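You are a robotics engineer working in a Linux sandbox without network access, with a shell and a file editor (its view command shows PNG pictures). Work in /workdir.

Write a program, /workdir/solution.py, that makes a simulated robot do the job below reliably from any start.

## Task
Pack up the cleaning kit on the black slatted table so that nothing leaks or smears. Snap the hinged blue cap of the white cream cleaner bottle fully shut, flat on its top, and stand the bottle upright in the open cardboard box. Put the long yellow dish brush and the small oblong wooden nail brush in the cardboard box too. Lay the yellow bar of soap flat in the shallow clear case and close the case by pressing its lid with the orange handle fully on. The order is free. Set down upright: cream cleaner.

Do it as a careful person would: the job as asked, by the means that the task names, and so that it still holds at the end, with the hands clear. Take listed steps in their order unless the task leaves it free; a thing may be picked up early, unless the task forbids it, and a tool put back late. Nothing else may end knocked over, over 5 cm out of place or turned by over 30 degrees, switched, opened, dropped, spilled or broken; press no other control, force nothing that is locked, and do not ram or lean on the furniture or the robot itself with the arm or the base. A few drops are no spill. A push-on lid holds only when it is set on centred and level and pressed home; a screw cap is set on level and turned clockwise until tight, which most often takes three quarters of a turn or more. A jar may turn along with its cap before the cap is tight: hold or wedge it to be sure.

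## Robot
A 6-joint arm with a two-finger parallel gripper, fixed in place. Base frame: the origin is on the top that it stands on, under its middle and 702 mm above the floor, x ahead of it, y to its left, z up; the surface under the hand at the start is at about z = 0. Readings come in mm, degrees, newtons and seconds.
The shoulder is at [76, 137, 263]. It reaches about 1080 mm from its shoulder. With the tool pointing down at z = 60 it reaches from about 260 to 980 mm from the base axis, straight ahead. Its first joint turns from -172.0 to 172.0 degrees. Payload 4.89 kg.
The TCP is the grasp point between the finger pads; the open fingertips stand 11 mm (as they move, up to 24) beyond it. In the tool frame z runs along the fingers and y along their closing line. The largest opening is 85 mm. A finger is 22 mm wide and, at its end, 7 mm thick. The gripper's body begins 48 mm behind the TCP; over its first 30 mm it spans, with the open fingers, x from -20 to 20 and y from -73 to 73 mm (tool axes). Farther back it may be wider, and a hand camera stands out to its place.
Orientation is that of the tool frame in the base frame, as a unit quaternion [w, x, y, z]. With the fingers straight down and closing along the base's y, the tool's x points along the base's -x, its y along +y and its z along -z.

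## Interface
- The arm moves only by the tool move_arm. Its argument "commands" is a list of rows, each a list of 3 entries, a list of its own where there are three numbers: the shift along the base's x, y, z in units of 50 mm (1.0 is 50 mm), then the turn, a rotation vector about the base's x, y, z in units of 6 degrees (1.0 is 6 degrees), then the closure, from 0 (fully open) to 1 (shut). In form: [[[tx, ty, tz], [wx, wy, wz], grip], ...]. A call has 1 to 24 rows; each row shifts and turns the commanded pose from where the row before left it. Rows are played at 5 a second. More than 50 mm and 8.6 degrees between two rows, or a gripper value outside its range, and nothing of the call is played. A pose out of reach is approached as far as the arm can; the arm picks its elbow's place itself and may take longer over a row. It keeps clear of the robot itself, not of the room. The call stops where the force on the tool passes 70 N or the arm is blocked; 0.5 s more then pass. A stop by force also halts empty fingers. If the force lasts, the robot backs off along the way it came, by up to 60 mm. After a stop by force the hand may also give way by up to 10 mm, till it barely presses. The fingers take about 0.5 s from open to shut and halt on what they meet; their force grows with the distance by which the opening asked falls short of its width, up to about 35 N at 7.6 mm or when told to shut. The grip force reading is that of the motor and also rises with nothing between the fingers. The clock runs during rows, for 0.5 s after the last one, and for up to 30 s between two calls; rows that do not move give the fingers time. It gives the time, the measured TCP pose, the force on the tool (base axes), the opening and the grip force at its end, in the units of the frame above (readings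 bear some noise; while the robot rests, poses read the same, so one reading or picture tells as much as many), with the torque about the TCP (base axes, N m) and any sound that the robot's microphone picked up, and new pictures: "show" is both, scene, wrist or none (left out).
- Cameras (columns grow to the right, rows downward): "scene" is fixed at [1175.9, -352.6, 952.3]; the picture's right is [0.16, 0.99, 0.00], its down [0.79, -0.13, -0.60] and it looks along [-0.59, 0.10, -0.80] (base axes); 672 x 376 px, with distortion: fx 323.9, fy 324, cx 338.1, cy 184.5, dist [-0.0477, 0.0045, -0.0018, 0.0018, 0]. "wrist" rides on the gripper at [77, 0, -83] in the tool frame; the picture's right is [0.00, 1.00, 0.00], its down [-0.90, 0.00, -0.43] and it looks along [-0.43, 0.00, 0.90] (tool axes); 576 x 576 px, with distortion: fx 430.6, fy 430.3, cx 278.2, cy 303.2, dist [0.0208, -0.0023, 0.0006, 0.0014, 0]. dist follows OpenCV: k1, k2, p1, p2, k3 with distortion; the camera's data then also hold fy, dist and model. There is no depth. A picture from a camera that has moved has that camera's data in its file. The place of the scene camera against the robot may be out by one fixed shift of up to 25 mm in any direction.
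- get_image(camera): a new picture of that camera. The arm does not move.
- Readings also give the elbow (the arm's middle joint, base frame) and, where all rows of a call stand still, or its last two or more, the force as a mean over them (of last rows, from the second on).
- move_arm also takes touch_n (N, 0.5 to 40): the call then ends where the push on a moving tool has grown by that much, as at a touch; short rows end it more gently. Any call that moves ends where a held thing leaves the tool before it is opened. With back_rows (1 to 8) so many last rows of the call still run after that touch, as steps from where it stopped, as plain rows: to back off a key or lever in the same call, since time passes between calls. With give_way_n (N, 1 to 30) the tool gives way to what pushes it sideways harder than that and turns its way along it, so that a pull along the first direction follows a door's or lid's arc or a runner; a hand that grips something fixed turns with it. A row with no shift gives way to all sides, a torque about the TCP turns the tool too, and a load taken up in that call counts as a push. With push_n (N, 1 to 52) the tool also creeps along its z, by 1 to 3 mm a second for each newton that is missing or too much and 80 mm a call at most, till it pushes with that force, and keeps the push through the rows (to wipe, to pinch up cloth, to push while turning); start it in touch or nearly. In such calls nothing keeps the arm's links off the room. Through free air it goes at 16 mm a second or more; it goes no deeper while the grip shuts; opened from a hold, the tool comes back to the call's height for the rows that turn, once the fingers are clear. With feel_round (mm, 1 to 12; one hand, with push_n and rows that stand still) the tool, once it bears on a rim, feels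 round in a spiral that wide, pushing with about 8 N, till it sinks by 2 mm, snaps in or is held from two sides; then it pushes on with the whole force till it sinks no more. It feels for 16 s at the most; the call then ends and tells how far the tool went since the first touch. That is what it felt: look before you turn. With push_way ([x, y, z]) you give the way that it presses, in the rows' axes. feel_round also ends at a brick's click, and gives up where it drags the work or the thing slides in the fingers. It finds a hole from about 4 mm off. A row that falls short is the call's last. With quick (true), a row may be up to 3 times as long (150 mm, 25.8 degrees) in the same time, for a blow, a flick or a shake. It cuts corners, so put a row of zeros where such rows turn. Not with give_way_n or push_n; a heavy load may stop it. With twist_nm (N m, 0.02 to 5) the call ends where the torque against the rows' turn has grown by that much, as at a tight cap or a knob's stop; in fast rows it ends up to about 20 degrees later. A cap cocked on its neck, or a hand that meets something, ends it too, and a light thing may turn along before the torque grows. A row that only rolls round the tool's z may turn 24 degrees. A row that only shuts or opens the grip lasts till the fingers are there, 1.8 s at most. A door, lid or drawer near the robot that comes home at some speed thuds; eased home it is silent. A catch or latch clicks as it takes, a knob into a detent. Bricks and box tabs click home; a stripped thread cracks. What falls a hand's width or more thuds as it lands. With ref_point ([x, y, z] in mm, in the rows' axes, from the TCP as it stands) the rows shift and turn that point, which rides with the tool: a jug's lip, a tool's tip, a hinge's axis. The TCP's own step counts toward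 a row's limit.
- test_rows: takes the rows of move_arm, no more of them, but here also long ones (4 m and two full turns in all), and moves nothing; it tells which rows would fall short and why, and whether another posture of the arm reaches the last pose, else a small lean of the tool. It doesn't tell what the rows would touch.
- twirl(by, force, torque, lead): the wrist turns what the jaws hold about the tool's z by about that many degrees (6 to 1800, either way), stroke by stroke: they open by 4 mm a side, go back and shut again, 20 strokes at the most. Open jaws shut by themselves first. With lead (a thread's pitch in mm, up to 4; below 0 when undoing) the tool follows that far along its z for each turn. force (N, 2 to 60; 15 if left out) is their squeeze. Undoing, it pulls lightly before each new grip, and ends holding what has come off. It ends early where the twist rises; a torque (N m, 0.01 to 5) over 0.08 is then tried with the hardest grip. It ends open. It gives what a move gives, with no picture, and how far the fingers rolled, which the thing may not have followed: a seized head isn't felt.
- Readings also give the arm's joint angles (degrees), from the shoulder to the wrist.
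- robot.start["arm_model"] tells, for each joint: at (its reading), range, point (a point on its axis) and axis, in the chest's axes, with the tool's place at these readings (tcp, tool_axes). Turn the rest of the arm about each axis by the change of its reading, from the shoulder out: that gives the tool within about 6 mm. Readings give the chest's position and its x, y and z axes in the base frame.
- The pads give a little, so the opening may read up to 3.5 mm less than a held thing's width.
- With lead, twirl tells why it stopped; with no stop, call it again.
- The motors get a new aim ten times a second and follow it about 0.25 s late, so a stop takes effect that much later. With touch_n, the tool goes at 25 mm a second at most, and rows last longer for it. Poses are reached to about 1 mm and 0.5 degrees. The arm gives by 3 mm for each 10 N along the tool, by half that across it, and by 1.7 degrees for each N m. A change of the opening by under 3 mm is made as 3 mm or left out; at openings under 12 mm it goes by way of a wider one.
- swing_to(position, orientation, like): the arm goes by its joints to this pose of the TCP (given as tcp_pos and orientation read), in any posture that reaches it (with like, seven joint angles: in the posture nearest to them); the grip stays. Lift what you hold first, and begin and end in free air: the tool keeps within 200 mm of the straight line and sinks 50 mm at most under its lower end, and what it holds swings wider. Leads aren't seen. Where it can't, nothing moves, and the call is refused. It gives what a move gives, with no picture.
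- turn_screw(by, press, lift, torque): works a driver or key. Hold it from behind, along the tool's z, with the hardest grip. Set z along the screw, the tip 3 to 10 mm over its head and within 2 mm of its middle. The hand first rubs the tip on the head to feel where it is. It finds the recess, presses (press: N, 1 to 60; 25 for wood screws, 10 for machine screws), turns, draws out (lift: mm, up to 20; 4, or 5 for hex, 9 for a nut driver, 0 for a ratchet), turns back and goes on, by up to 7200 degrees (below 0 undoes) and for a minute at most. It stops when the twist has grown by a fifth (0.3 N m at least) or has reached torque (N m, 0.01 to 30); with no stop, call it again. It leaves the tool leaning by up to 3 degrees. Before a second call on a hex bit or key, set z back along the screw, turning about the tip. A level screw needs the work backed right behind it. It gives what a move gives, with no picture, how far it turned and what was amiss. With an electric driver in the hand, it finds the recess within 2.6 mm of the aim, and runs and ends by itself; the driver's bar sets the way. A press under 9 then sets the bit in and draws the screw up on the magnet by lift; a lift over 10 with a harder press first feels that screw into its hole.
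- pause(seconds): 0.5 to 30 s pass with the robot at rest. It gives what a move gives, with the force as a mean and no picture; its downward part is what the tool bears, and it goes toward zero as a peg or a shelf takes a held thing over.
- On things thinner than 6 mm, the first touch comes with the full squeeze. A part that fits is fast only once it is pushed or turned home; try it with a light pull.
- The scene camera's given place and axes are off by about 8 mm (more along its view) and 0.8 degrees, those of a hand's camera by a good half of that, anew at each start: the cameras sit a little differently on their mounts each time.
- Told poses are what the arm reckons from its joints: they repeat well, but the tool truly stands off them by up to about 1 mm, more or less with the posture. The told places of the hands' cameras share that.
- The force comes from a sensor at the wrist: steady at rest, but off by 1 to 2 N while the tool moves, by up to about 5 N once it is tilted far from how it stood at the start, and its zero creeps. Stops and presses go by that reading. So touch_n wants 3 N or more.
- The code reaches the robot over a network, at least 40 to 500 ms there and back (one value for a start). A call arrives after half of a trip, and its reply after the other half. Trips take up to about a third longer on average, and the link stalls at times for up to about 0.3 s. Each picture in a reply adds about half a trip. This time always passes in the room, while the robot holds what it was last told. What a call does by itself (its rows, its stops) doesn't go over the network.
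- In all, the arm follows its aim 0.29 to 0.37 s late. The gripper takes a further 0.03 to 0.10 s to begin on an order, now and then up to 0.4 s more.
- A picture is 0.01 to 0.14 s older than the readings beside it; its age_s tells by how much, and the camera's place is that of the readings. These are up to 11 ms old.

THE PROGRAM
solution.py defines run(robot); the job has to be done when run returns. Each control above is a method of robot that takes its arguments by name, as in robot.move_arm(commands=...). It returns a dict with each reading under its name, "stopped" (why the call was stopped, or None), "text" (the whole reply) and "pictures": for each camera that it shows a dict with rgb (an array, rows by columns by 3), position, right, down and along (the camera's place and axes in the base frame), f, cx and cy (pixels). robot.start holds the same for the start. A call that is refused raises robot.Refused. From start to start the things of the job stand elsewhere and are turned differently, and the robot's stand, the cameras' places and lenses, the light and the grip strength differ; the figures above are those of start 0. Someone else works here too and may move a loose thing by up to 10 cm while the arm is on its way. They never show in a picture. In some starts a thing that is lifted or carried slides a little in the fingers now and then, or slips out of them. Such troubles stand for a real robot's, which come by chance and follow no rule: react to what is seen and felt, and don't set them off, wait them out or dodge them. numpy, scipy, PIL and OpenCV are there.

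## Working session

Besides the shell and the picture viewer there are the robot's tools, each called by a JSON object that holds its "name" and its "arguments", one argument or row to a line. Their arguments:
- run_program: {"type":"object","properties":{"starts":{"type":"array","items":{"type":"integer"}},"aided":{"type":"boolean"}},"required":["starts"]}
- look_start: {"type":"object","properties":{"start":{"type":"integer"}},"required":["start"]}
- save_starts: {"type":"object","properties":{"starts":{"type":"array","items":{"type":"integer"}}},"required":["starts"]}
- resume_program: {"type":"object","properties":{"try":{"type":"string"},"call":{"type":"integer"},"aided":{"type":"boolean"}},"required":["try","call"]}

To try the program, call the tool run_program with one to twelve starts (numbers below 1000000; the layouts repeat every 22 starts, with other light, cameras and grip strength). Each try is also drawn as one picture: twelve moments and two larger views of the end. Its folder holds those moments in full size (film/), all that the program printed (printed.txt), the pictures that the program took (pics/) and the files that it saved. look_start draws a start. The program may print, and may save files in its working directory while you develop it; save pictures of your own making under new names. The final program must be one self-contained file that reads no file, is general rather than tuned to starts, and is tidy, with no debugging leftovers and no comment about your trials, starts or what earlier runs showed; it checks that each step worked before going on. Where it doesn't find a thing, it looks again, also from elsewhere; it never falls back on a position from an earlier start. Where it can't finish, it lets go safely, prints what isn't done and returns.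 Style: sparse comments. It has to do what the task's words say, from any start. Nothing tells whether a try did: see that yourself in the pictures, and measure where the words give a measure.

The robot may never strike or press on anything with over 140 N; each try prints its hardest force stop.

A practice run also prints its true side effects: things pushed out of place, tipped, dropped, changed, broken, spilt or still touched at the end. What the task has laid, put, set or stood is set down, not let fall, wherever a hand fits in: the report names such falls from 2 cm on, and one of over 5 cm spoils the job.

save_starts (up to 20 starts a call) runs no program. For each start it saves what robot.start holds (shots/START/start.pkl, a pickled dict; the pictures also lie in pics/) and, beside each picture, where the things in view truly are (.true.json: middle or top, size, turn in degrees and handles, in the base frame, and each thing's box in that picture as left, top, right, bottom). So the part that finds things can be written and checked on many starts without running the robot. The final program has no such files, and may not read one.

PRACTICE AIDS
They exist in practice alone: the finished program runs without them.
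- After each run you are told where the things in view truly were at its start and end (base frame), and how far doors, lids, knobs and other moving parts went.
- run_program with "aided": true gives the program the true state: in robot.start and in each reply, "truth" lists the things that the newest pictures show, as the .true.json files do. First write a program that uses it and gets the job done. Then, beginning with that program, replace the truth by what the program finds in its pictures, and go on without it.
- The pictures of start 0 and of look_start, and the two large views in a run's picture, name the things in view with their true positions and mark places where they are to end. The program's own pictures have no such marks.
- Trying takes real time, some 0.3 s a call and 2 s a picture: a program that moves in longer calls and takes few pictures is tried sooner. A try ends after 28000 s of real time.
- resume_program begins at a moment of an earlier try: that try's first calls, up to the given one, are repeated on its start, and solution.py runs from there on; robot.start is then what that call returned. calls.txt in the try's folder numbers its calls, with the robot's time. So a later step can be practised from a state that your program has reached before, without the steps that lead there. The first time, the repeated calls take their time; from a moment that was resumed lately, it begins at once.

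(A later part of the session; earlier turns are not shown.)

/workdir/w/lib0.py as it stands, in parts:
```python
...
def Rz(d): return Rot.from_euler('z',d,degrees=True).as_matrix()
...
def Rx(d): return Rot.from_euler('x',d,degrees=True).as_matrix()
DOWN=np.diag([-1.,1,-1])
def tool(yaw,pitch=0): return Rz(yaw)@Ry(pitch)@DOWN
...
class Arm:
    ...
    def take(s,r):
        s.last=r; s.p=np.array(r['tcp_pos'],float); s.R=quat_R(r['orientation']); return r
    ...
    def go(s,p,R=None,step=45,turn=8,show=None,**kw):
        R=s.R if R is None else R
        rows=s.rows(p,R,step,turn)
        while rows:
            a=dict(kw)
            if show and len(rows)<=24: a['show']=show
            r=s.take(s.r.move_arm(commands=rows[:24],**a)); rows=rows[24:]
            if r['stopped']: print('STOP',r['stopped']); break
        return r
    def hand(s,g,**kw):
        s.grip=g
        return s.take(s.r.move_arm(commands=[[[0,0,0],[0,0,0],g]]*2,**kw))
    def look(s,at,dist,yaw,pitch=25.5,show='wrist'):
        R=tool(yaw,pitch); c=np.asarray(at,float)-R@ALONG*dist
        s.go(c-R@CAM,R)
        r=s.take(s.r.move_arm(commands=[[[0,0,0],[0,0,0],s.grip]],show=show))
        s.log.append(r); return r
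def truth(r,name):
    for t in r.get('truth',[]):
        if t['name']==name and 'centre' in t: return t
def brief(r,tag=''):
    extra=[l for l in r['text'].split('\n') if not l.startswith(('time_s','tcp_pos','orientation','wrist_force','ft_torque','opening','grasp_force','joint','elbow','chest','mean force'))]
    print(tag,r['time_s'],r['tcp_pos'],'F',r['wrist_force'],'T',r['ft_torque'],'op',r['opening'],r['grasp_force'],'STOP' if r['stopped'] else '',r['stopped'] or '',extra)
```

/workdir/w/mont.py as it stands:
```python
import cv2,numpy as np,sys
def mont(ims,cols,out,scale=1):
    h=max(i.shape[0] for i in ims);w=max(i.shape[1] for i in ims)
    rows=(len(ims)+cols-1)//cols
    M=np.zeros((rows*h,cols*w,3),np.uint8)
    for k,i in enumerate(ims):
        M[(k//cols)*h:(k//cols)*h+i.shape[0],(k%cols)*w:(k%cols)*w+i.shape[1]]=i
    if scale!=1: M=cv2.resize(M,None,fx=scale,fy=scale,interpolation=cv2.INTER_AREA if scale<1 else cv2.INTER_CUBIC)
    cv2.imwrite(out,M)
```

```bash
cd /workdir; tail -3 runs/004_start0/calls.txt; python3 - <<'E'
s=open('w/lib0.py').read()
s=s.replace("if r['stopped']: print('STOP',r['stopped']); break","if r['stopped']: break")
s=s.replace("'STOP' if r['stopped'] else '',r['stopped'] or '',extra)","[e[:150] for e in extra])")
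open('w/lib0.py','w').write(s)
E
cat w/lib0.py > solution.py; cat >> solution.py <<'E'
def run(robot):
    a=Arm(robot); a.grip=1
    def rep(tag):
        r=robot.get_image(camera='wrist')
        print(tag,[(t['name'],t['centre'],t.get('now'),t.get('tilt')) for t in r['truth'] if 'cream' in t['name']])
    a.go([552.3,52.7,246])
    for k in range(20):
        r=a.take(robot.move_arm(commands=[[[0,0,-0.02],[0,0,0],1],[[0,0,0],[0,0,0],1]])); brief(r,k)
        if k%3==2: rep(k)
        if r['wrist_force'][2]>45: break
    rep('end')
    a.go(a.p+[0,0,50]); rep('released')
    a.hand(0)
    a.look([549,49,207],200,-35); a.look([549,49,207],220,-35,-50)
    a.go([549,49,330],tool(-35)); a.go([549,49,208]); 
    brief(a.hand(1),'shut'); rep('grip')
    brief(a.go([549,49,240],step=10),'lift'); rep('lift')
    brief(a.take(robot.pause(seconds=1)),'pause'); print(a.last)
    brief(a.go([549,49,370],step=30),'lift'); rep('lift')
    brief(a.go([790,-60,370],step=30),'lift'); rep('lift')
    brief(a.go([790,-60,230],step=30),'lift'); rep('lift')
    brief(a.go([790,-60,200],step=2,touch_n=4),'down'); rep('down')
    brief(a.hand(0),'open'); a.go([790,-60,330]); rep('end')
E
```

```text
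49 64.0 s get_image
50 65.3 s move_arm
51 65.3 s get_image
```

{"name": "resume_program", "arguments": {
  "try": "004_start0",
  "call": 51,
  "aided": true
}}

```text
start 0: the program ran to its end; ended at 122 s after 53 calls; force stops 0; side effects: none; picture: runs/005_start0/film.png
truly, at the start (base frame, mm): cream cleaner flip lid middle [532.0, 24.0, 224.0], turned to 110.0 degrees (shut 0.0, open 150.0); cream cleaner middle [549.0, 49.0, 103.0], turned 145.0 degrees; carton top [820.0, -50.0, 6.0], turned 125.0 degrees; dish brush middle [188.0, -303.0, 20.0], turned 16.0 degrees; dispatch carton middle [821.0, -47.0, 65.0], turned 125.0 degrees; nail brush middle [522.0, -141.0, 17.0], turned -102.0 degrees; bar of soap middle [438.0, -217.0, 15.0], turned 94.0 degrees; clear case top [652.0, -345.0, 4.0], turned 140.0 degrees; clear case middle [652.0, -345.0, 17.0], turned 140.0 degrees; laundry brush middle [363.0, 167.0, 36.0], turned 50.0 degrees; laundry brush sleeve middle [362.0, 165.0, 16.0]; flat brush middle [340.0, 57.0, 13.0], turned 34.0 degrees; flat brush sleeve middle [338.0, 55.0, 8.0]; shoe brush sleeve middle [498.0, 249.0, 12.0]; ladle sleeve middle [334.0, 231.0, 9.0]
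truly, at the end (base frame, mm): cream cleaner flip lid middle [791.0, -59.0, 216.0], turned to -0.0 degrees (shut 0.0, open 150.0); cream cleaner middle [791.0, -59.0, 109.0], turned 145.0 degrees; carton top [820.0, -50.0, 6.0], turned 125.0 degrees; dish brush middle [188.0, -303.0, 20.0], turned 16.0 degrees; dispatch carton middle [821.0, -47.0, 65.0], turned 125.0 degrees; nail brush middle [522.0, -141.0, 17.0], turned -102.0 degrees; bar of soap middle [438.0, -217.0, 15.0], turned 94.0 degrees; clear case top [652.0, -345.0, 4.0], turned 140.0 degrees; clear case middle [652.0, -345.0, 17.0], turned 140.0 degrees; utensil crock middle [1047.0, -240.0, 80.0], turned -45.0 degrees
truly, parts that move: cream cleaner flip lid turns from 0 (shut) to 150 (open) degrees: 110 at the start, -0 to 110 on the way, -0 at the end; case handle turns from 0 (shut) to 180 (open) degrees: -0 at the start, -0 to -0 on the way, -0 at the end
name': 'clear case', 'centre': [652.0, -345.0, 17.0], 'size': [265.0, 155.0, 34.0], 'yaw': 140.0, 'tilt': 0, 'foot_top_z': [0.0, 34.0]}, {'name': 'flat brush', 'centre': [340.0, 57.0, 13.0], 'size': [146.0, 49.0, 9.0], 'yaw': 34.0, 'tilt': 2, 'foot_top_z': [6.0, 20.0]}, {'name': 'laundry brush', 'centre': [363.0, 167.0, 36.0], 'size': [80.0, 64.0, 24.0], 'yaw': 50.0, 'tilt': 0, 'foot_top_z': [24.0, 48.0]}, {'name': 'shoe brush sleeve', 'centre': [498.0, 249.0, 12.0], 'corners': [[545.0, 340.0, 12.0], [409.0, 208.0, 2.0], [431.0, 177.0, 2.0], [597.0, 267.0, 23.0]], 'top_z': 40.0}, {'name': 'flat brush sleeve', 'centre': [338.0, 55.0, 8.0], 'corners': [[388.0, 124.0, 0.0], [263.0, 15.0, 2.0], [270.0, 4.0, 2.0], [421.0, 74.0, 11.0]], 'top_z': 23.0}, {'name': 'laundry brush sleeve', 'centre': [362.0, 165.0, 16.0], 'corners': [[424.0, 170.0,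 26.0], [366.0, 228.0, 26.0], [313.0, 141.0, 2.0], [338.0, 116.0, 2.0]], 'top_z': 53.0}, {'name': 'ladle sleeve', 'centre': [334.0, 231.0, 9.0], 'corners': [[481.0, 324.0, 24.0], [409.0, 388.0, 12.0], [208.0, 113.0, 2.0], [230.0, 93.0, 2.0]], 'top_z': 40.0}, {'name': 'sauce ladle sleeve', 'centre': [236.0, 45.0, 7.0], 'corners': [[321.0, 125.0, 1.0], [303.0, 140.0, 1.0], [135.0, -14.0, 11.0], [189.0, -62.0, 0.0]], 'top_z': 33.0}], 'pictures': {}}
lift 111.4 [549.6, 49.1, 370.3] F [0.1, -0.1, -7.0] T [0.03, 0.03, -0.01] op 42.8 35.1 []
lift [('cream cleaner flip lid', [549.0, 48.0, 373.0], -0.0, None), ('cream cleaner', [549.0, 49.0, 265.0], None, 0)]
lift 114.1 [789.0, -59.9, 369.5] F [-0.3, -0.1, -6.6] T [-0.01, -0.02, 0.01] op 42.8 34.5 []
lift [('cream cleaner flip lid', [789.0, -61.0, 372.0], -0.0, None), ('cream cleaner', [789.0, -60.0, 264.0], None, 1)]
lift 116.0 [790.3, -60.4, 230.5] F [-0.2, -0.6, -6.2] T [0.08, -0.02, 0.0] op 42.8 34.7 []
lift [('cream cleaner flip lid', [790.0, -61.0, 233.0], -0.0, None), ('cream cleaner', [790.0, -60.0, 125.0], None, 1)]
down 119.0 [790.9, -60.1, 214.0] F [-0.4, -0.1, -4.6] T [0.0, -0.07, 0.02] op 42.8 34.8 ["stopped in row 12: the force on the tool changed by as much as was asked; the commanded pose now lies on the row's line, as far along as the tool got"]
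down [('cream cleaner flip lid', [790.0, -61.0, 217.0], -0.0, None), ('cream cleaner', [790.0, -60.0, 109.0], None, 1)]
open 120.5 [790.4, -60.1, 214.3] F [-0.1, -0.2, 0.2] T [0.03, 0.0, 0.02] op 85.3 0.1 []
end [('cream cleaner flip lid', [791.0, -59.0, 216.0], -0.0, None), ('cream cleaner', [791.0, -59.0, 109.0], None, 0)]
```

```bash
cd /workdir; cut -c1-260 runs/005_start0/printed.txt | head -42; python3 - <<'E'
import sys,glob;sys.path.insert(0,'w')
from mont import *
fs=sorted(glob.glob('runs/005_start0/pics/*wrist.png'))
print(len(fs))
ims=[cv2.imread(f) for f in fs]
mont([ims[i] for i in (-10,-9,-8,-7,-3,-1)],3,'w/a.png',0.8)
E
```

```text
0 67.7 [552.6, 52.9, 245.0] F [-0.3, -0.4, 0.8] T [0.05, -0.04, 0.01] op 0.0 26.4 []
1 68.9 [552.7, 52.9, 244.1] F [-0.2, 0.1, 0.8] T [-0.01, -0.02, 0.01] op 0.0 26.3 []
2 70.0 [552.6, 52.8, 242.9] F [-0.2, 0.0, 0.7] T [0.02, -0.04, 0.02] op 0.0 26.2 []
2 [('cream cleaner flip lid', [549.0, 49.0, 212.0], 5.2, None), ('cream cleaner', [549.0, 49.0, 103.0], None, 0)]
3 71.3 [552.5, 52.8, 242.0] F [0.0, -0.3, 0.4] T [0.04, 0.02, 0.01] op 0.0 26.0 []
4 72.5 [552.8, 52.7, 241.5] F [0.2, -0.3, 1.8] T [0.06, 0.01, 0.0] op 0.0 26.3 []
5 73.7 [552.8, 52.7, 241.3] F [-0.4, -0.2, 3.0] T [0.07, -0.04, 0.01] op 0.0 26.1 []
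5 [('cream cleaner flip lid', [549.0, 49.0, 212.0], 4.9, None), ('cream cleaner', [549.0, 49.0, 103.0], None, 0)]
6 75.0 [552.8, 52.7, 241.1] F [-0.9, -0.1, 5.4] T [0.06, 0.01, 0.02] op 0.0 26.4 []
7 76.2 [552.8, 53.0, 240.7] F [-1.6, 0.0, 7.6] T [0.09, 0.0, 0.02] op 0.0 26.5 []
8 77.3 [552.9, 52.5, 240.6] F [-1.3, 1.6, 10.3] T [0.12, 0.0, 0.01] op 0.0 24.6 []
8 [('cream cleaner flip lid', [550.0, 49.0, 212.0], 4.1, None), ('cream cleaner', [550.0, 49.0, 103.0], None, 0)]
9 78.6 [552.7, 53.0, 240.5] F [-0.2, 1.1, 12.4] T [0.12, -0.03, 0.02] op 0.0 25.4 []
10 79.8 [553.1, 52.6, 240.4] F [-1.9, 2.4, 15.1] T [0.1, 0.02, 0.01] op 0.0 24.6 []
11 81.0 [552.8, 53.0, 240.3] F [-1.3, 1.5, 15.0] T [0.04, -0.02, 0.03] op 0.0 25.8 []
11 [('cream cleaner flip lid', [549.0, 49.0, 212.0], 3.6, None), ('cream cleaner', [549.0, 49.0, 103.0], None, 0)]
12 82.2 [553.2, 52.7, 240.2] F [-2.2, 2.4, 17.7] T [0.13, 0.05, 0.02] op 0.0 25.1 []
13 83.4 [553.3, 53.3, 238.7] F [-0.6, 2.2, 16.3] T [0.11, 0.01, 0.02] op 0.0 25.2 ['heard: click']
14 84.7 [553.3, 53.2, 238.7] F [-0.8, 2.7, 19.6] T [0.14, 0.01, 0.02] op 0.0 25.0 []
14 [('cream cleaner flip lid', [550.0, 49.0, 210.0], 0.1, None), ('cream cleaner', [549.0, 49.0, 103.0], None, 0)]
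15 86.0 [553.4, 53.2, 238.6] F [-1.5, 3.5, 21.8] T [0.1, 0.02, 0.0] op 0.0 25.0 []
16 87.1 [553.4, 53.3, 238.6] F [-2.1, 3.3, 24.5] T [0.17, 0.05, 0.0] op 0.0 24.4 []
17 88.3 [553.4, 53.4, 238.5] F [-2.9, 3.6, 26.9] T [0.13, 0.08, 0.01] op 0.0 24.8 []
17 [('cream cleaner flip lid', [550.0, 49.0, 210.0], -0.0, None), ('cream cleaner', [549.0, 49.0, 103.0], None, 0)]
18 89.7 [553.4, 53.4, 238.5] F [-3.4, 3.5, 29.3] T [0.12, 0.1, 0.01] op 0.0 25.1 []
19 90.8 [553.4, 53.4, 238.5] F [-4.1, 3.3, 31.7] T [0.15, 0.1, 0.01] op 0.0 25.5 []
end [('cream cleaner flip lid', [550.0, 49.0, 210.0], -0.0, None), ('cream cleaner', [549.0, 49.0, 103.0], None, 0)]
released [('cream cleaner flip lid', [550.0, 49.0, 210.0], -0.0, None), ('cream cleaner', [549.0, 49.0, 103.0], None, 0)]
shut 106.2 [549.4, 49.1, 208.1] F [0.3, 0.0, 0.4] T [0.03, 0.02, 0.0] op 42.8 34.3 []
grip [('cream cleaner flip lid', [549.0, 48.0, 211.0], -0.0, None), ('cream cleaner', [549.0, 48.0, 103.0], None, 0)]
lift 107.9 [549.1, 49.2, 239.8] F [-0.2, -0.1, -7.3] T [0.01, -0.01, -0.01] op 42.8 34.5 []
lift [('cream cleaner flip lid', [548.0, 48.0, 242.0], -0.0, None), ('cream cleaner', [549.0, 48.0, 135.0], None, 0)]
pause 109.6 [549.2, 49.2, 239.8] F [-0.2, -0.2, -7.3] T [0.03, -0.01, -0.01] op 42.8 34.5 []
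{'stopped': None, 'text': 'time_s: 109.6\ntcp_pos: [549.2, 49.2, 239.8]\norientation: [-0.001, 0.303, 0.953, 0.0]\nwrist_force: [-0.2, -0.2, -7.3]\nmean force: [-0.08, -0.12, -7.34]\nft_torque: [0.03, -0.01, -0.01]\nopening: 42.8\ngrasp_force: 34.5\njoint angl
lift 111.4 [549.6, 49.1, 370.3] F [0.1, -0.1, -7.0] T [0.03, 0.03, -0.01] op 42.8 35.1 []
lift [('cream cleaner flip lid', [549.0, 48.0, 373.0], -0.0, None), ('cream cleaner', [549.0, 49.0, 265.0], None, 0)]
lift 114.1 [789.0, -59.9, 369.5] F [-0.3, -0.1, -6.6] T [-0.01, -0.02, 0.01] op 42.8 34.5 []
lift [('cream cleaner flip lid', [789.0, -61.0, 372.0], -0.0, None), ('cream cleaner', [789.0, -60.0, 264.0], None, 1)]
lift 116.0 [790.3, -60.4, 230.5] F [-0.2, -0.6, -6.2] T [0.08, -0.02, 0.0] op 42.8 34.7 []
lift [('cream cleaner flip lid', [790.0, -61.0, 233.0], -0.0, None), ('cream cleaner', [790.0, -60.0, 125.0], None, 1)]
down 119.0 [790.9, -60.1, 214.0] F [-0.4, -0.1, -4.6] T [0.0, -0.07, 0.02] op 42.8 34.8 ["stopped in row 12: the force on the tool changed by as much as was asked; the commanded pose now lies on the row's line, as far along as the tool got"]
down [('cream cleaner flip lid', [790.0, -61.0, 217.0], -0.0, None), ('cream cleaner', [790.0, -60.0, 109.0], None, 1)]
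18
```

View /workdir/w/a.png

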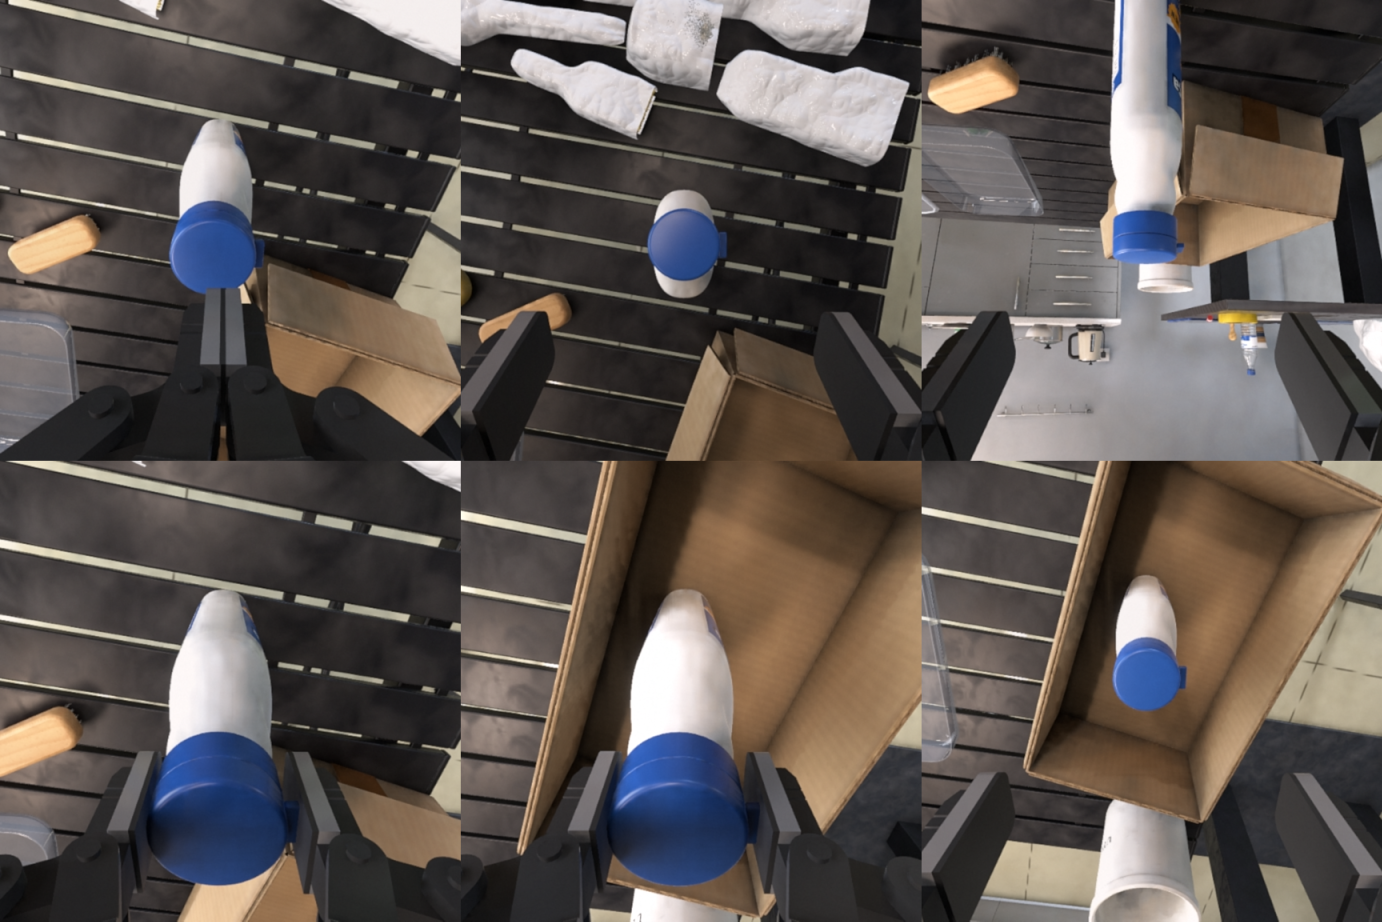

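```bash
cd /workdir; cat w/lib0.py > solution.py; cat >> solution.py <<'E'
def run(robot):
    a=Arm(robot)
    def rep(tag,scene=False):
        r=robot.get_image(camera='wrist')
        print('   ',tag,[(t['name'],t['centre'],t.get('now'),t.get('tilt'),t.get('yaw'),t.get('foot_top_z'),t.get('pivot')) for t in r['truth'] if ('case' in t['name'] or 'soap' in t['name']) and 'centre' in t]); return r
    # soap
    a.go([438,-217,200],tool(-86+0)); a.go([438,-217,24]); brief(a.hand(1),'soap'); rep('soap')
    a.go([438,-217,120]); brief(a.go([652,-345,120],tool(-40)),'carry'); a.go([652,-345,40]); brief(a.go([652,-345,15],step=2,touch_n=3),'down'); rep('down')
    a.hand(0.1); a.go([652,-345,150]); rep('soap in')
    a.go([549,-597,150],tool(-45)); r=rep('lid')
    h=truth(r,'case handle'); print(h)
    p=np.array(h['handles'][0]); 
    R=Rz(-45)@Rx(-4)@DOWN
    a.hand(0.7)
    a.go(p-R[:,2]*40,R); brief(a.go(p-R[:,2]*10,step=2,touch_n=3),'touch'); rep('touch')
    a.go(a.p-R[:,2]*1.0)
    brief(a.hand(1),'grip'); rep('grip')
    brief(a.go(a.p+[0,0,20],step=5),'lift'); rep('lift')
    brief(a.go(a.p+[0,0,40],tool(-45),step=10),'lift'); r=rep('lift')
    brief(a.take(robot.pause(seconds=1)),'pause'); print(a.last['text'])
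    l=truth(r,'clear case lid'); off=a.R.T@(np.array(l['centre'])-a.p); print('off',off)
    R=tool(-40); p=np.array([652,-345,70])-R@off
    brief(a.go(p,R,step=25),'over'); r=rep('over')
    l=truth(r,'clear case lid'); p=a.p+np.array([652,-345,50])-l['centre']
    brief(a.go(p,R,step=10),'over'); r=rep('over')
    brief(a.go(a.p-[0,0,25],step=1.5,touch_n=3),'down'); rep('down')
E
```

```text
(no output)
```

{"name": "run_program", "arguments": {
  "starts": [0],
  "aided": true
}}

```text
start 0: the program ran to its end; ended at 40 s after 32 calls; force stops 0; side effects: clear case handle is still touched; picture: runs/006_start0/film.png
truly, at the start (base frame, mm): cream cleaner flip lid middle [532.0, 24.0, 224.0], turned to 110.0 degrees (shut 0.0, open 150.0); cream cleaner middle [549.0, 49.0, 103.0], turned 145.0 degrees; carton top [820.0, -50.0, 6.0], turned 125.0 degrees; dish brush middle [188.0, -303.0, 20.0], turned 16.0 degrees; dispatch carton middle [821.0, -47.0, 65.0], turned 125.0 degrees; nail brush middle [522.0, -141.0, 17.0], turned -102.0 degrees; bar of soap middle [438.0, -217.0, 15.0], turned 94.0 degrees; clear case top [652.0, -345.0, 4.0], turned 140.0 degrees; clear case middle [652.0, -345.0, 17.0], turned 140.0 degrees; laundry brush middle [363.0, 167.0, 36.0], turned 50.0 degrees; laundry brush sleeve middle [362.0, 165.0, 16.0]; flat brush middle [340.0, 57.0, 13.0], turned 34.0 degrees; flat brush sleeve middle [338.0, 55.0, 8.0]; shoe brush sleeve middle [498.0, 249.0, 12.0]; ladle sleeve middle [334.0, 231.0, 9.0]
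truly, at the end (base frame, mm): cream cleaner flip lid middle [532.0, 24.0, 224.0], turned to 110.0 degrees (shut 0.0, open 150.0); cream cleaner middle [549.0, 49.0, 103.0], turned 145.0 degrees; carton top [820.0, -50.0, 6.0], turned 125.0 degrees; dish brush middle [188.0, -303.0, 20.0], turned 16.0 degrees; dispatch carton middle [821.0, -47.0, 65.0], turned 125.0 degrees; nail brush middle [522.0, -141.0, 17.0], turned -102.0 degrees; bar of soap middle [652.0, -346.0, 19.0], turned 140.0 degrees; clear case top [653.0, -345.0, 4.0], turned 140.0 degrees; clear case middle [653.0, -345.0, 17.0], turned 140.0 degrees; case handle middle [642.0, -358.0, 44.0], turned to 0.1 degrees (shut 0.0, open 180.0); clear case lid middle [652.0, -346.0, 36.0], turned -40.0 degrees; utensil crock middle [1047.0, -240.0, 80.0], turned -45.0 degrees
truly, parts that move: cream cleaner flip lid turns from 0 (shut) to 150 (open) degrees: 110 at the start, 110 to 110 on the way, 110 at the end; case handle turns from 0 (shut) to 180 (open) degrees: -0 at the start, -0 to 0.2 on the way, 0.1 at the end
('case handle', [555.0, -591.0, 35.0], 0.0, None, None, None, [567.0, -578.0, 34.0]), ('clear case lid', [565.0, -580.0, 26.0], None, 4, -45.0, [7.0, 46.0], None)]
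lift 31.2 [550.3, -596.8, 94.9] F [-0.1, -0.4, -1.1] T [0.05, 0.01, -0.02] op 9.9 35.2 []
    lift [('bar of soap', [652.0, -346.0, 19.0], None, 0, 140.0, [4.0, 34.0], None), ('clear case', [652.0, -345.0, 17.0], None, 0, 140.0, [0.0, 34.0], None), ('case handle', [556.0, -591.0, 75.0], 0.1, None, None, None, [569.0, -578.0, 75.0]), ('clear case lid', [567.0, -579.0, 68.0], None, 0, -45.0, [54.0, 82.0], None)]
pause 33.0 [550.3, -596.9, 94.8] F [-0.2, -0.2, -1.1] T [0.02, -0.02, -0.02] op 9.9 34.5 []
time_s: 33.0
tcp_pos: [550.3, -596.9, 94.8]
orientation: [-0.001, 0.384, 0.923, 0.0]
wrist_force: [-0.2, -0.2, -1.1]
mean force: [-0.11, -0.24, -1.02]
ft_torque: [0.02, -0.02, -0.02]
opening: 9.9
grasp_force: 34.5
joint angles: [-60.6, 49.7, 0.0, 71.1, 120.7, 90.0, -15.5]
elbow: [225.0, -278.8, 537.8]
chest position: [0.0, -0.0, 263.0]
chest axes: [[1.0, 0.0, 0.0], [0.0, 1.0, 0.0], [0.0, 0.0, 1.0]]
off [ 0.87504768 24.48372881 26.78285487]
over 35.7 [637.3, -363.4, 97.7] F [-0.3, 0.0, -0.6] T [0.0, -0.02, 0.02] op 9.9 34.9 []
    over [('bar of soap', [652.0, -346.0, 19.0], None, 0, 140.0, [4.0, 34.0], None), ('clear case', [652.0, -345.0, 17.0], None, 0, 140.0, [0.0, 34.0], None), ('case handle', [642.0, -357.0, 78.0], 0.1, None, None, None, [654.0, -343.0, 78.0]), ('clear case lid', [652.0, -344.0, 71.0], None, 0, -40.0, [57.0, 84.0], None)]
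over 37.2 [636.7, -364.6, 76.4] F [0.2, -0.1, -0.5] T [0.01, 0.06, 0.01] op 9.9 34.8 []
    over [('bar of soap', [652.0, -346.0, 19.0], None, 0, 140.0, [4.0, 34.0], None), ('clear case', [652.0, -345.0, 17.0], None, 0, 140.0, [0.0, 34.0], None), ('case handle', [642.0, -358.0, 57.0], 0.2, None, None, None, [653.0, -344.0, 57.0]), ('clear case lid', [652.0, -346.0, 49.0], None, 0, -40.0, [35.0, 63.0], None)]
down 40.3 [636.8, -364.8, 63.1] F [-0.1, -0.6, 0.3] T [0.1, 0.04, 0.05] op 9.9 35.2 ["stopped in row 11: the force on the tool changed by as much as was asked; the commanded pose now lies on the row's line, as far along as the tool got"]
    down [('bar of soap', [652.0, -346.0, 19.0], None, 0, 140.0, [4.0, 34.0], None), ('clear case', [653.0, -345.0, 17.0], None, 0, 140.0, [0.0, 34.0], None), ('case handle', [642.0, -358.0, 44.0], 0.1, None, None, None, [653.0, -344.0, 44.0]), ('clear case lid', [652.0, -346.0, 36.0], None, 0, -40.0, [23.0, 49.0], None)]
```

```bash
cd /workdir; cut -c1-420 runs/006_start0/printed.txt | head -18; python3 - <<'E'
import sys,glob;sys.path.insert(0,'w')
from mont import *
fs=sorted(glob.glob('runs/006_start0/pics/*wrist.png'))
print(len(fs))
ims=[cv2.imread(f) for f in fs]
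mont([ims[i] for i in (2,5,6,-4,-3,-1)],3,'w/a.png',1)
E
```

```text
soap 6.5 [438.6, -216.2, 24.7] F [-0.1, 0.1, 0.7] T [0.04, -0.01, 0.01] op 53.6 34.2 []
    soap [('bar of soap', [438.0, -217.0, 15.0], None, 2, 94.0, [-1.0, 31.0], None), ('clear case', [652.0, -345.0, 17.0], None, 0, 140.0, [0.0, 34.0], None), ('clear case lid', [565.0, -580.0, 7.0], None, 4, -45.0, [-13.0, 26.0], None), ('case handle', [555.0, -591.0, 15.0], -0.0, None, None, None, [567.0, -579.0, 14.0])]
carry 10.0 [652.6, -345.4, 119.4] F [-0.8, -0.1, -1.2] T [0.01, -0.11, 0.02] op 53.6 34.6 []
down 13.5 [651.8, -345.0, 28.6] F [0.4, -0.1, 0.6] T [-0.02, 0.0, 0.01] op 53.6 34.0 ["stopped in row 9: the force on the tool changed by as much as was asked; the commanded pose now lies on the row's line, as far along as the tool got"]
    down [('bar of soap', [653.0, -345.0, 19.0], None, 2, 140.0, [3.0, 35.0], None), ('clear case', [652.0, -345.0, 17.0], None, 0, 140.0, [0.0, 34.0], None), ('clear case lid', [565.0, -580.0, 7.0], None, 4, -45.0, [-13.0, 26.0], None), ('case handle', [555.0, -591.0, 15.0], -0.0, None, None, None, [567.0, -579.0, 14.0])]
    soap in [('bar of soap', [652.0, -346.0, 19.0], None, 0, 140.0, [4.0, 34.0], None), ('clear case', [652.0, -345.0, 17.0], None, 0, 140.0, [0.0, 34.0], None), ('clear case lid', [565.0, -580.0, 7.0], None, 4, -45.0, [-13.0, 26.0], None), ('case handle', [555.0, -591.0, 15.0], -0.0, None, None, None, [567.0, -579.0, 14.0])]
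    lid [('bar of soap', [652.0, -346.0, 19.0], None, 0, 140.0, [4.0, 34.0], None), ('clear case', [652.0, -345.0, 17.0], None, 0, 140.0, [0.0, 34.0], None), ('case handle', [555.0, -591.0, 15.0], -0.0, None, None, None, [567.0, -579.0, 14.0]), ('clear case lid', [565.0, -580.0, 7.0], None, 4, -45.0, [-13.0, 26.0], None)]
{'name': 'case handle', 'centre': [555.0, -591.0, 15.0], 'handles': [[549.0, -597.0, 16.0]], 'moves': 'turns', 'axis': [-0.71, 0.71, 0.0], 'pivot': [567.0, -579.0, 14.0], 'now': -0.0, 'shut_open': [0.0, 180.0]}
touch 25.2 [550.2, -596.4, 34.5] F [0.2, 0.1, 0.8] T [-0.03, 0.05, 0.02] op 25.6 0.5 ["stopped in row 14: the force on the tool changed by as much as was asked; the commanded pose now lies on the row's line, as far along as the tool got"]
    touch [('bar of soap', [652.0, -346.0, 19.0], None, 0, 140.0, [4.0, 34.0], None), ('clear case', [652.0, -345.0, 17.0], None, 0, 140.0, [0.0, 34.0], None), ('case handle', [555.0, -591.0, 15.0], -0.0, None, None, None, [567.0, -579.0, 14.0]), ('clear case lid', [565.0, -580.0, 7.0], None, 4, -45.0, [-13.0, 26.0], None)]
grip 27.6 [550.1, -596.2, 35.4] F [-0.2, 0.8, 1.6] T [0.05, 0.06, 0.03] op 9.9 35.2 []
    grip [('bar of soap', [652.0, -346.0, 19.0], None, 0, 140.0, [4.0, 34.0], None), ('clear case', [652.0, -345.0, 17.0], None, 0, 140.0, [0.0, 34.0], None), ('case handle', [555.0, -591.0, 15.0], -0.0, None, None, None, [567.0, -578.0, 14.0]), ('clear case lid', [565.0, -580.0, 7.0], None, 4, -45.0, [-13.0, 26.0], None)]
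lift 29.3 [550.2, -596.3, 54.9] F [0.0, 0.1, -1.1] T [-0.02, 0.04, -0.02] op 9.9 35.0 []
    lift [('bar of soap', [652.0, -346.0, 19.0], None, 0, 140.0, [4.0, 34.0], None), ('clear case', [652.0, -345.0, 17.0], None, 0, 140.0, [0.0, 34.0], None), ('case handle', [555.0, -591.0, 35.0], 0.0, None, None, None, [567.0, -578.0, 34.0]), ('clear case lid', [565.0, -580.0, 26.0], None, 4, -45.0, [7.0, 46.0], None)]
lift 31.2 [550.3, -596.8, 94.9] F [-0.1, -0.4, -1.1] T [0.05, 0.01, -0.02] op 9.9 35.2 []
    lift [('bar of soap', [652.0, -346.0, 19.0], None, 0, 140.0, [4.0, 34.0], None), ('clear case', [652.0, -345.0, 17.0], None, 0, 140.0, [0.0, 34.0], None), ('case handle', [556.0, -591.0, 75.0], 0.1, None, None, None, [569.0, -578.0, 75.0]), ('clear case lid', [567.0, -579.0, 68.0], None, 0, -45.0, [54.0, 82.0], None)]
pause 33.0 [550.3, -596.9, 94.8] F [-0.2, -0.2, -1.1] T [0.02, -0.02, -0.02] op 9.9 34.5 []
time_s: 33.0
12
```

View /workdir/w/a.png

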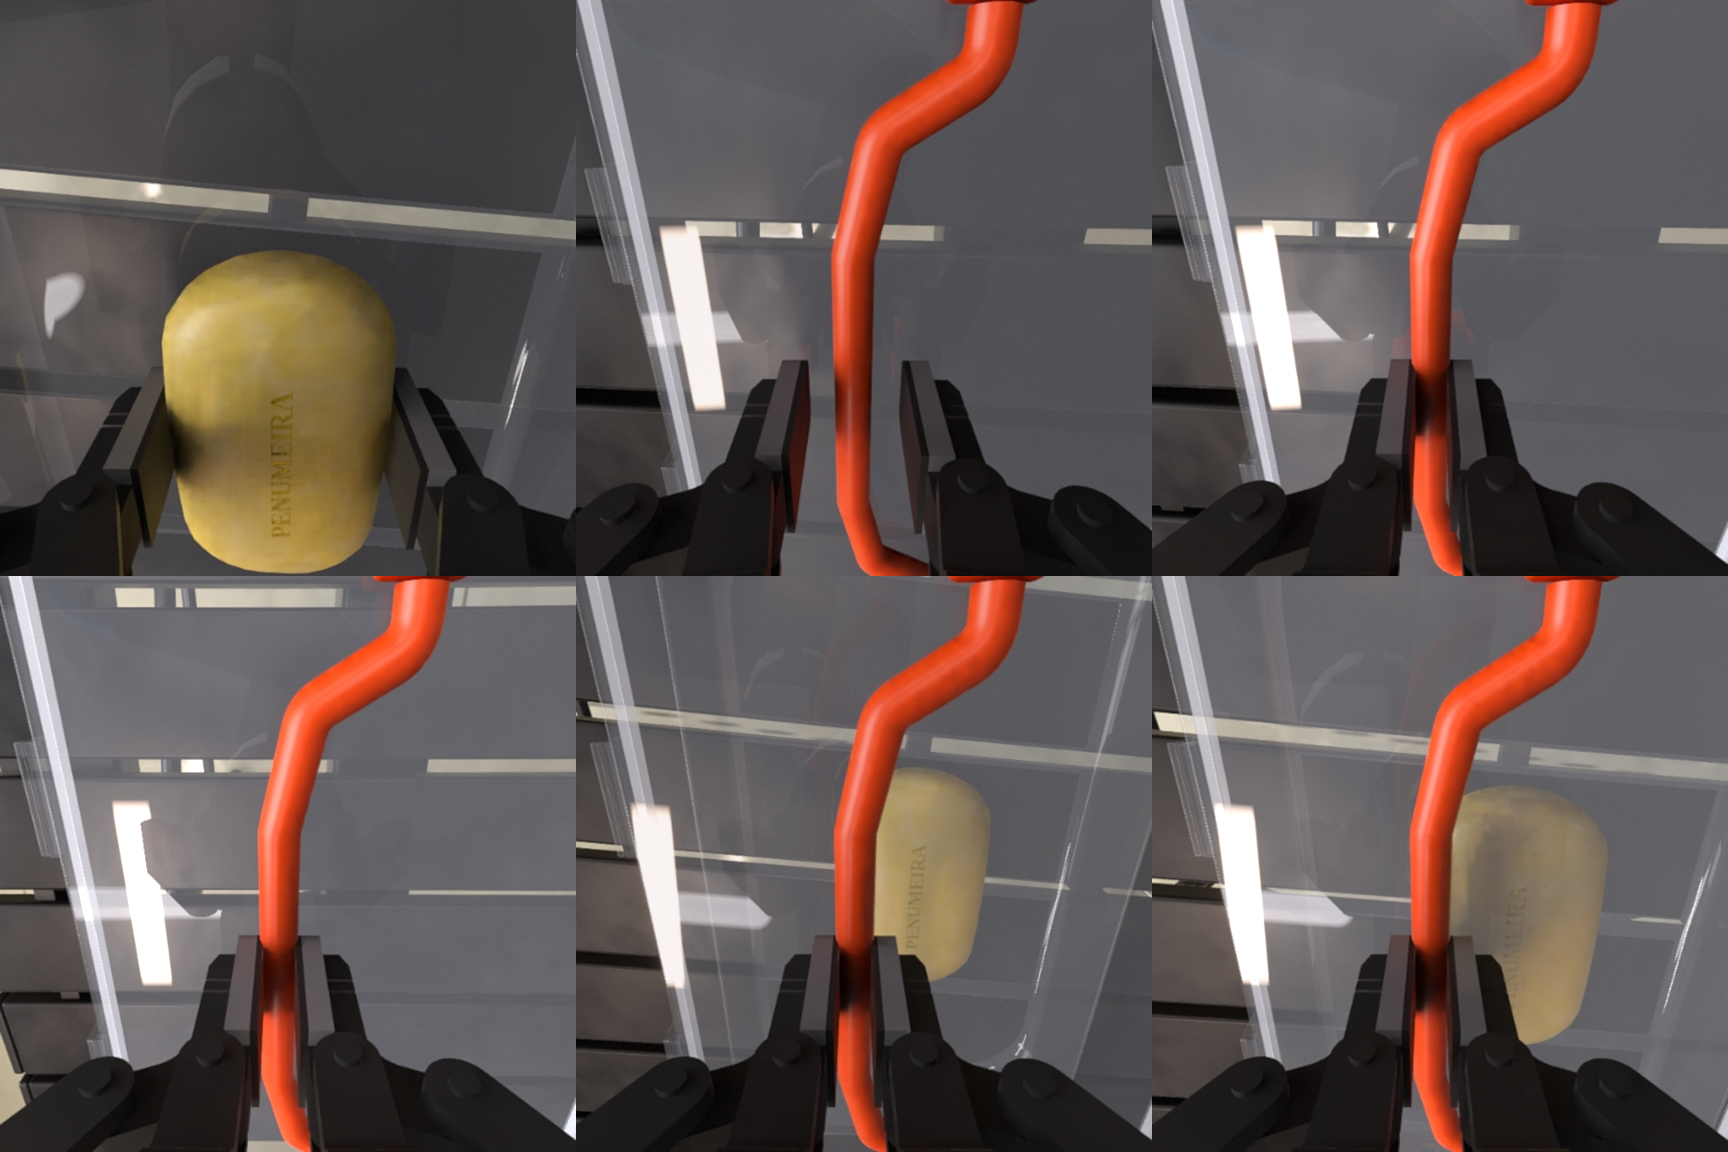

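```bash
cd /workdir; tail -7 runs/006_start0/calls.txt; cat >> w/lib0.py <<'E'
def repl(robot,tag):
    r=robot.get_image(camera='wrist')
    print('   ',tag,[(t['name'],t['centre'],t.get('now'),t.get('tilt'),t.get('yaw'),t.get('foot_top_z'),t.get('pivot')) for t in r['truth'] if ('case' in t['name']) and 'centre' in t]); return r
E
cat w/lib0.py > solution.py; cat >> solution.py <<'E'
def run(robot):
    a=Arm(robot); a.grip=1
    rep=lambda t: repl(robot,t)
    brief(a.hand(0.75),'open'); rep('open')
    a.go(a.p+[0,0,30]); a.hand(0)
    a.look([652,-345,30],300,-40); a.look([652,-345,30],230,-40,-20);  a.look([652,-345,30],230,50,-20)
    a.go([652,-345,130],tool(-40));a.hand(1)
    a.go([652,-345,70]); brief(a.go([652,-345,50],step=2,touch_n=3),'touch')
    for k in range(14):
        r=a.take(robot.move_arm(commands=[[[0,0,-0.03],[0,0,0],1],[[0,0,0],[0,0,0],1]])); brief(r,k)
        if k%4==3: rep(k)
        if r['wrist_force'][2]>55: break
    a.go(a.p+[0,0,40]); rep('released'); a.hand(0)
    a.look([652,-345,30],300,-40); a.look([652,-345,30],230,-40,-20);  a.look([652,-345,30],230,50,-20)
    a.go([636.5,-364.5,100],tool(-40)); a.hand(0.7); brief(a.go([636.5,-364.5,50],step=2,touch_n=3),'touch'); a.go(a.p+[0,0,1]); brief(a.hand(1),'grip')
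    for k in range(4):
        brief(a.go(a.p+[0,0,3],step=1),'lift'); rep('lift')
E
```

```text
26 33.0 s pause
27 35.7 s move_arm
28 35.8 s get_image
29 37.2 s move_arm
30 37.3 s get_image
31 40.3 s move_arm
32 40.4 s get_image
```

{"name": "resume_program", "arguments": {
  "try": "006_start0",
  "call": 32,
  "aided": true
}}

```text
start 0: the program ran to its end; ended at 109 s after 53 calls; force stops 0; side effects: clear case handle is still touched; picture: runs/007_start0/film.png
truly, at the start (base frame, mm): cream cleaner flip lid middle [532.0, 24.0, 224.0], turned to 110.0 degrees (shut 0.0, open 150.0); cream cleaner middle [549.0, 49.0, 103.0], turned 145.0 degrees; carton top [820.0, -50.0, 6.0], turned 125.0 degrees; dish brush middle [188.0, -303.0, 20.0], turned 16.0 degrees; dispatch carton middle [821.0, -47.0, 65.0], turned 125.0 degrees; nail brush middle [522.0, -141.0, 17.0], turned -102.0 degrees; bar of soap middle [438.0, -217.0, 15.0], turned 94.0 degrees; clear case top [652.0, -345.0, 4.0], turned 140.0 degrees; clear case middle [652.0, -345.0, 17.0], turned 140.0 degrees; laundry brush middle [363.0, 167.0, 36.0], turned 50.0 degrees; laundry brush sleeve middle [362.0, 165.0, 16.0]; flat brush middle [340.0, 57.0, 13.0], turned 34.0 degrees; flat brush sleeve middle [338.0, 55.0, 8.0]; shoe brush sleeve middle [498.0, 249.0, 12.0]; ladle sleeve middle [334.0, 231.0, 9.0]
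truly, at the end (base frame, mm): cream cleaner flip lid middle [532.0, 24.0, 224.0], turned to 110.0 degrees (shut 0.0, open 150.0); cream cleaner middle [549.0, 49.0, 103.0], turned 145.0 degrees; carton top [820.0, -50.0, 6.0], turned 125.0 degrees; dispatch carton middle [821.0, -47.0, 65.0], turned 125.0 degrees; nail brush middle [522.0, -141.0, 17.0], turned -102.0 degrees; bar of soap middle [652.0, -346.0, 30.0], turned 140.0 degrees; clear case top [653.0, -345.0, 16.0], turned 140.0 degrees; clear case middle [653.0, -345.0, 29.0], turned 140.0 degrees; case handle middle [642.0, -359.0, 54.0], turned to 0.4 degrees (shut 0.0, open 180.0); clear case lid middle [652.0, -347.0, 47.0], turned -40.0 degrees; utensil crock middle [1047.0, -240.0, 80.0], turned -45.0 degrees
truly, parts that move: cream cleaner flip lid turns from 0 (shut) to 150 (open) degrees: 110 at the start, 110 to 110 on the way, 110 at the end; case handle turns from 0 (shut) to 180 (open) degrees: -0 at the start, -0 to 0.4 on the way, 0.4 at the end
 7.1, 35.2] T [0.23, 0.19, -0.01] op 0.0 24.7 []
11 76.2 [652.1, -345.3, 60.3] F [-10.2, 7.9, 37.3] T [0.2, 0.21, 0.0] op 0.0 24.8 []
    11 [('clear case', [653.0, -345.0, 17.0], None, 0, 140.0, [0.0, 34.0], None), ('clear case lid', [652.0, -346.0, 35.0], None, 0, -40.0, [22.0, 48.0], None), ('case handle', [642.0, -359.0, 42.0], -0.0, None, None, None, [653.0, -345.0, 42.0])]
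12 77.5 [652.1, -345.3, 60.2] F [-11.3, 8.5, 41.8] T [0.29, 0.27, -0.01] op 0.0 24.8 []
13 78.7 [652.1, -345.3, 60.2] F [-11.9, 9.3, 44.2] T [0.25, 0.28, -0.01] op 0.0 24.8 []
    released [('clear case', [653.0, -345.0, 17.0], None, 0, 140.0, [0.0, 34.0], None), ('case handle', [642.0, -359.0, 42.0], -0.0, None, None, None, [653.0, -345.0, 42.0]), ('clear case lid', [652.0, -346.0, 35.0], None, 0, -40.0, [22.0, 48.0], None)]
touch 101.0 [636.0, -365.1, 60.7] F [-0.3, -0.2, 1.5] T [0.02, -0.04, -0.01] op 25.6 0.0 ["stopped in row 22: the force on the tool changed by as much as was asked; the commanded pose now lies on the row's line, as far along as the tool got"]
grip 103.4 [635.8, -364.8, 62.0] F [-1.0, -0.1, 0.6] T [-0.1, -0.25, 0.0] op 9.9 34.5 []
lift 104.7 [635.9, -364.7, 64.0] F [0.0, -0.4, -2.3] T [-0.01, 0.06, 0.01] op 9.9 34.5 []
    lift [('clear case', [653.0, -345.0, 19.0], None, 0, 140.0, [2.0, 36.0], None), ('case handle', [641.0, -359.0, 45.0], 0.2, None, None, None, [653.0, -345.0, 44.0]), ('clear case lid', [651.0, -347.0, 37.0], None, 0, -40.0, [24.0, 50.0], None)]
lift 106.2 [635.5, -364.8, 66.8] F [-0.1, 0.0, -2.7] T [-0.04, 0.05, 0.0] op 9.9 35.2 []
    lift [('clear case', [653.0, -345.0, 22.0], None, 0, 140.0, [5.0, 39.0], None), ('case handle', [641.0, -359.0, 47.0], 0.3, None, None, None, [653.0, -345.0, 47.0]), ('clear case lid', [651.0, -347.0, 40.0], None, 0, -40.0, [27.0, 53.0], None)]
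lift 107.7 [636.1, -365.0, 70.7] F [0.2, -0.5, -2.8] T [0.02, 0.08, 0.02] op 9.9 34.8 []
    lift [('clear case', [653.0, -345.0, 26.0], None, 0, 140.0, [9.0, 43.0], None), ('case handle', [642.0, -359.0, 51.0], 0.4, None, None, None, [653.0, -345.0, 51.0]), ('clear case lid', [652.0, -347.0, 44.0], None, 0, -40.0, [31.0, 57.0], None)]
lift 109.3 [636.0, -365.0, 73.7] F [-0.2, -0.2, -3.0] T [-0.03, 0.04, 0.01] op 9.9 34.8 []
    lift [('clear case', [653.0, -345.0, 29.0], None, 0, 140.0, [11.0, 46.0], None), ('case handle', [642.0, -359.0, 54.0], 0.4, None, None, None, [653.0, -345.0, 54.0]), ('clear case lid', [652.0, -347.0, 47.0], None, 0, -40.0, [33.0, 60.0], None)]
```

```bash
cd /workdir; cut -c1-330 runs/007_start0/printed.txt | head -18; python3 - <<'E'
import sys,glob;sys.path.insert(0,'w')
from mont import *
fs=sorted(glob.glob('runs/007_start0/pics/*wrist.png'))
print(len(fs),fs)
ims=[cv2.imread(f) for f in fs]
mont([ims[i] for i in (-14,-13,-12,-7,-6,-5)],3,'w/a.png',1)
E
```

```text
open 41.8 [636.9, -364.8, 63.2] F [0.0, -0.4, 0.5] T [0.05, 0.01, 0.04] op 21.1 0.0 []
    open [('clear case', [653.0, -345.0, 17.0], None, 0, 140.0, [0.0, 34.0], None), ('case handle', [642.0, -358.0, 44.0], 0.2, None, None, None, [653.0, -344.0, 44.0]), ('clear case lid', [652.0, -346.0, 36.0], None, 0, -40.0, [23.0, 49.0], None)]
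touch 62.0 [652.2, -345.1, 62.1] F [0.2, -0.1, 1.4] T [0.03, -0.02, 0.0] op 0.0 25.2 ["stopped in row 7: the force on the tool changed by as much as was asked; the commanded pose now lies on the row's line, as far along as the tool got"]
0 63.1 [652.2, -345.2, 62.0] F [-0.3, 0.0, 3.4] T [0.05, -0.01, -0.01] op 0.0 25.4 []
1 64.3 [652.4, -345.4, 61.8] F [-1.5, 0.4, 7.6] T [0.09, 0.0, -0.01] op 0.0 24.9 []
2 65.5 [652.4, -345.5, 61.8] F [-2.3, 1.3, 10.0] T [0.07, 0.04, -0.01] op 0.0 25.2 []
3 66.6 [652.3, -345.8, 61.7] F [-3.4, 2.3, 14.5] T [0.12, 0.08, 0.0] op 0.0 24.9 []
    3 [('clear case', [653.0, -345.0, 17.0], None, 0, 140.0, [0.0, 34.0], None), ('clear case lid', [652.0, -347.0, 36.0], None, 0, -40.0, [23.0, 49.0], None), ('case handle', [642.0, -359.0, 43.0], -0.0, None, None, None, [654.0, -345.0, 43.0])]
4 68.0 [652.4, -345.6, 61.7] F [-4.3, 1.1, 16.4] T [0.07, 0.11, 0.0] op 0.0 24.6 []
5 69.1 [652.2, -345.8, 61.6] F [-2.7, 2.7, 18.4] T [0.11, 0.04, -0.01] op 0.0 25.3 []
6 70.3 [652.0, -345.2, 60.4] F [-5.8, 4.1, 21.7] T [0.13, 0.11, 0.01] op 0.0 24.9 ['heard: snap']
7 71.4 [652.0, -345.3, 60.4] F [-6.4, 4.8, 24.0] T [0.16, 0.12, 0.01] op 0.0 24.4 []
    7 [('clear case', [653.0, -345.0, 17.0], None, 0, 140.0, [0.0, 34.0], None), ('clear case lid', [652.0, -346.0, 35.0], None, 0, -40.0, [22.0, 48.0], None), ('case handle', [642.0, -359.0, 42.0], -0.0, None, None, None, [653.0, -345.0, 42.0])]
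8 72.7 [652.0, -345.3, 60.4] F [-7.5, 5.7, 28.4] T [0.18, 0.17, 0.0] op 0.0 25.1 []
9 73.9 [652.0, -345.3, 60.3] F [-8.3, 6.2, 30.9] T [0.2, 0.16, 0.0] op 0.0 25.0 []
10 75.0 [652.1, -345.3, 60.3] F [-9.5, 7.1, 35.2] T [0.23, 0.19, -0.01] op 0.0 24.7 []
11 76.2 [652.1, -345.3, 60.3] F [-10.2, 7.9, 37.3] T [0.2, 0.21, 0.0] op 0.0 24.8 []
    11 [('clear case', [653.0, -345.0, 17.0], None, 0, 140.0, [0.0, 34.0], None), ('clear case lid', [652.0, -346.0, 35.0], None, 0, -40.0, [22.0, 48.0], None), ('case handle', [642.0, -359.0, 42.0], -0.0, None, None, None, [653.0, -345.0, 42.0])]
16 ['runs/007_start0/pics/039_wrist.png', 'runs/007_start0/pics/041_wrist.png', 'runs/007_start0/pics/046_wrist.png', 'runs/007_start0/pics/049_wrist.png', 'runs/007_start0/pics/051_wrist.png', 'runs/007_start0/pics/063_wrist.png', 'runs/007_start0/pics/069_wrist.png', 'runs/007_start0/pics/074_wrist.png', 'runs/007_start0/pics/079_wrist.png', 'runs/007_start0/pics/083_wrist.png', 'runs/007_start0/pics/085_wrist.png', 'runs/007_start0/pics/088_wrist.png', 'runs/007_start0/pics/097_wrist.png', 'runs/007_start0/pics/099_wrist.png', 'runs/007_start0/pics/102_wrist.png', 'runs/007_start0/pics/104_wrist.png']
```

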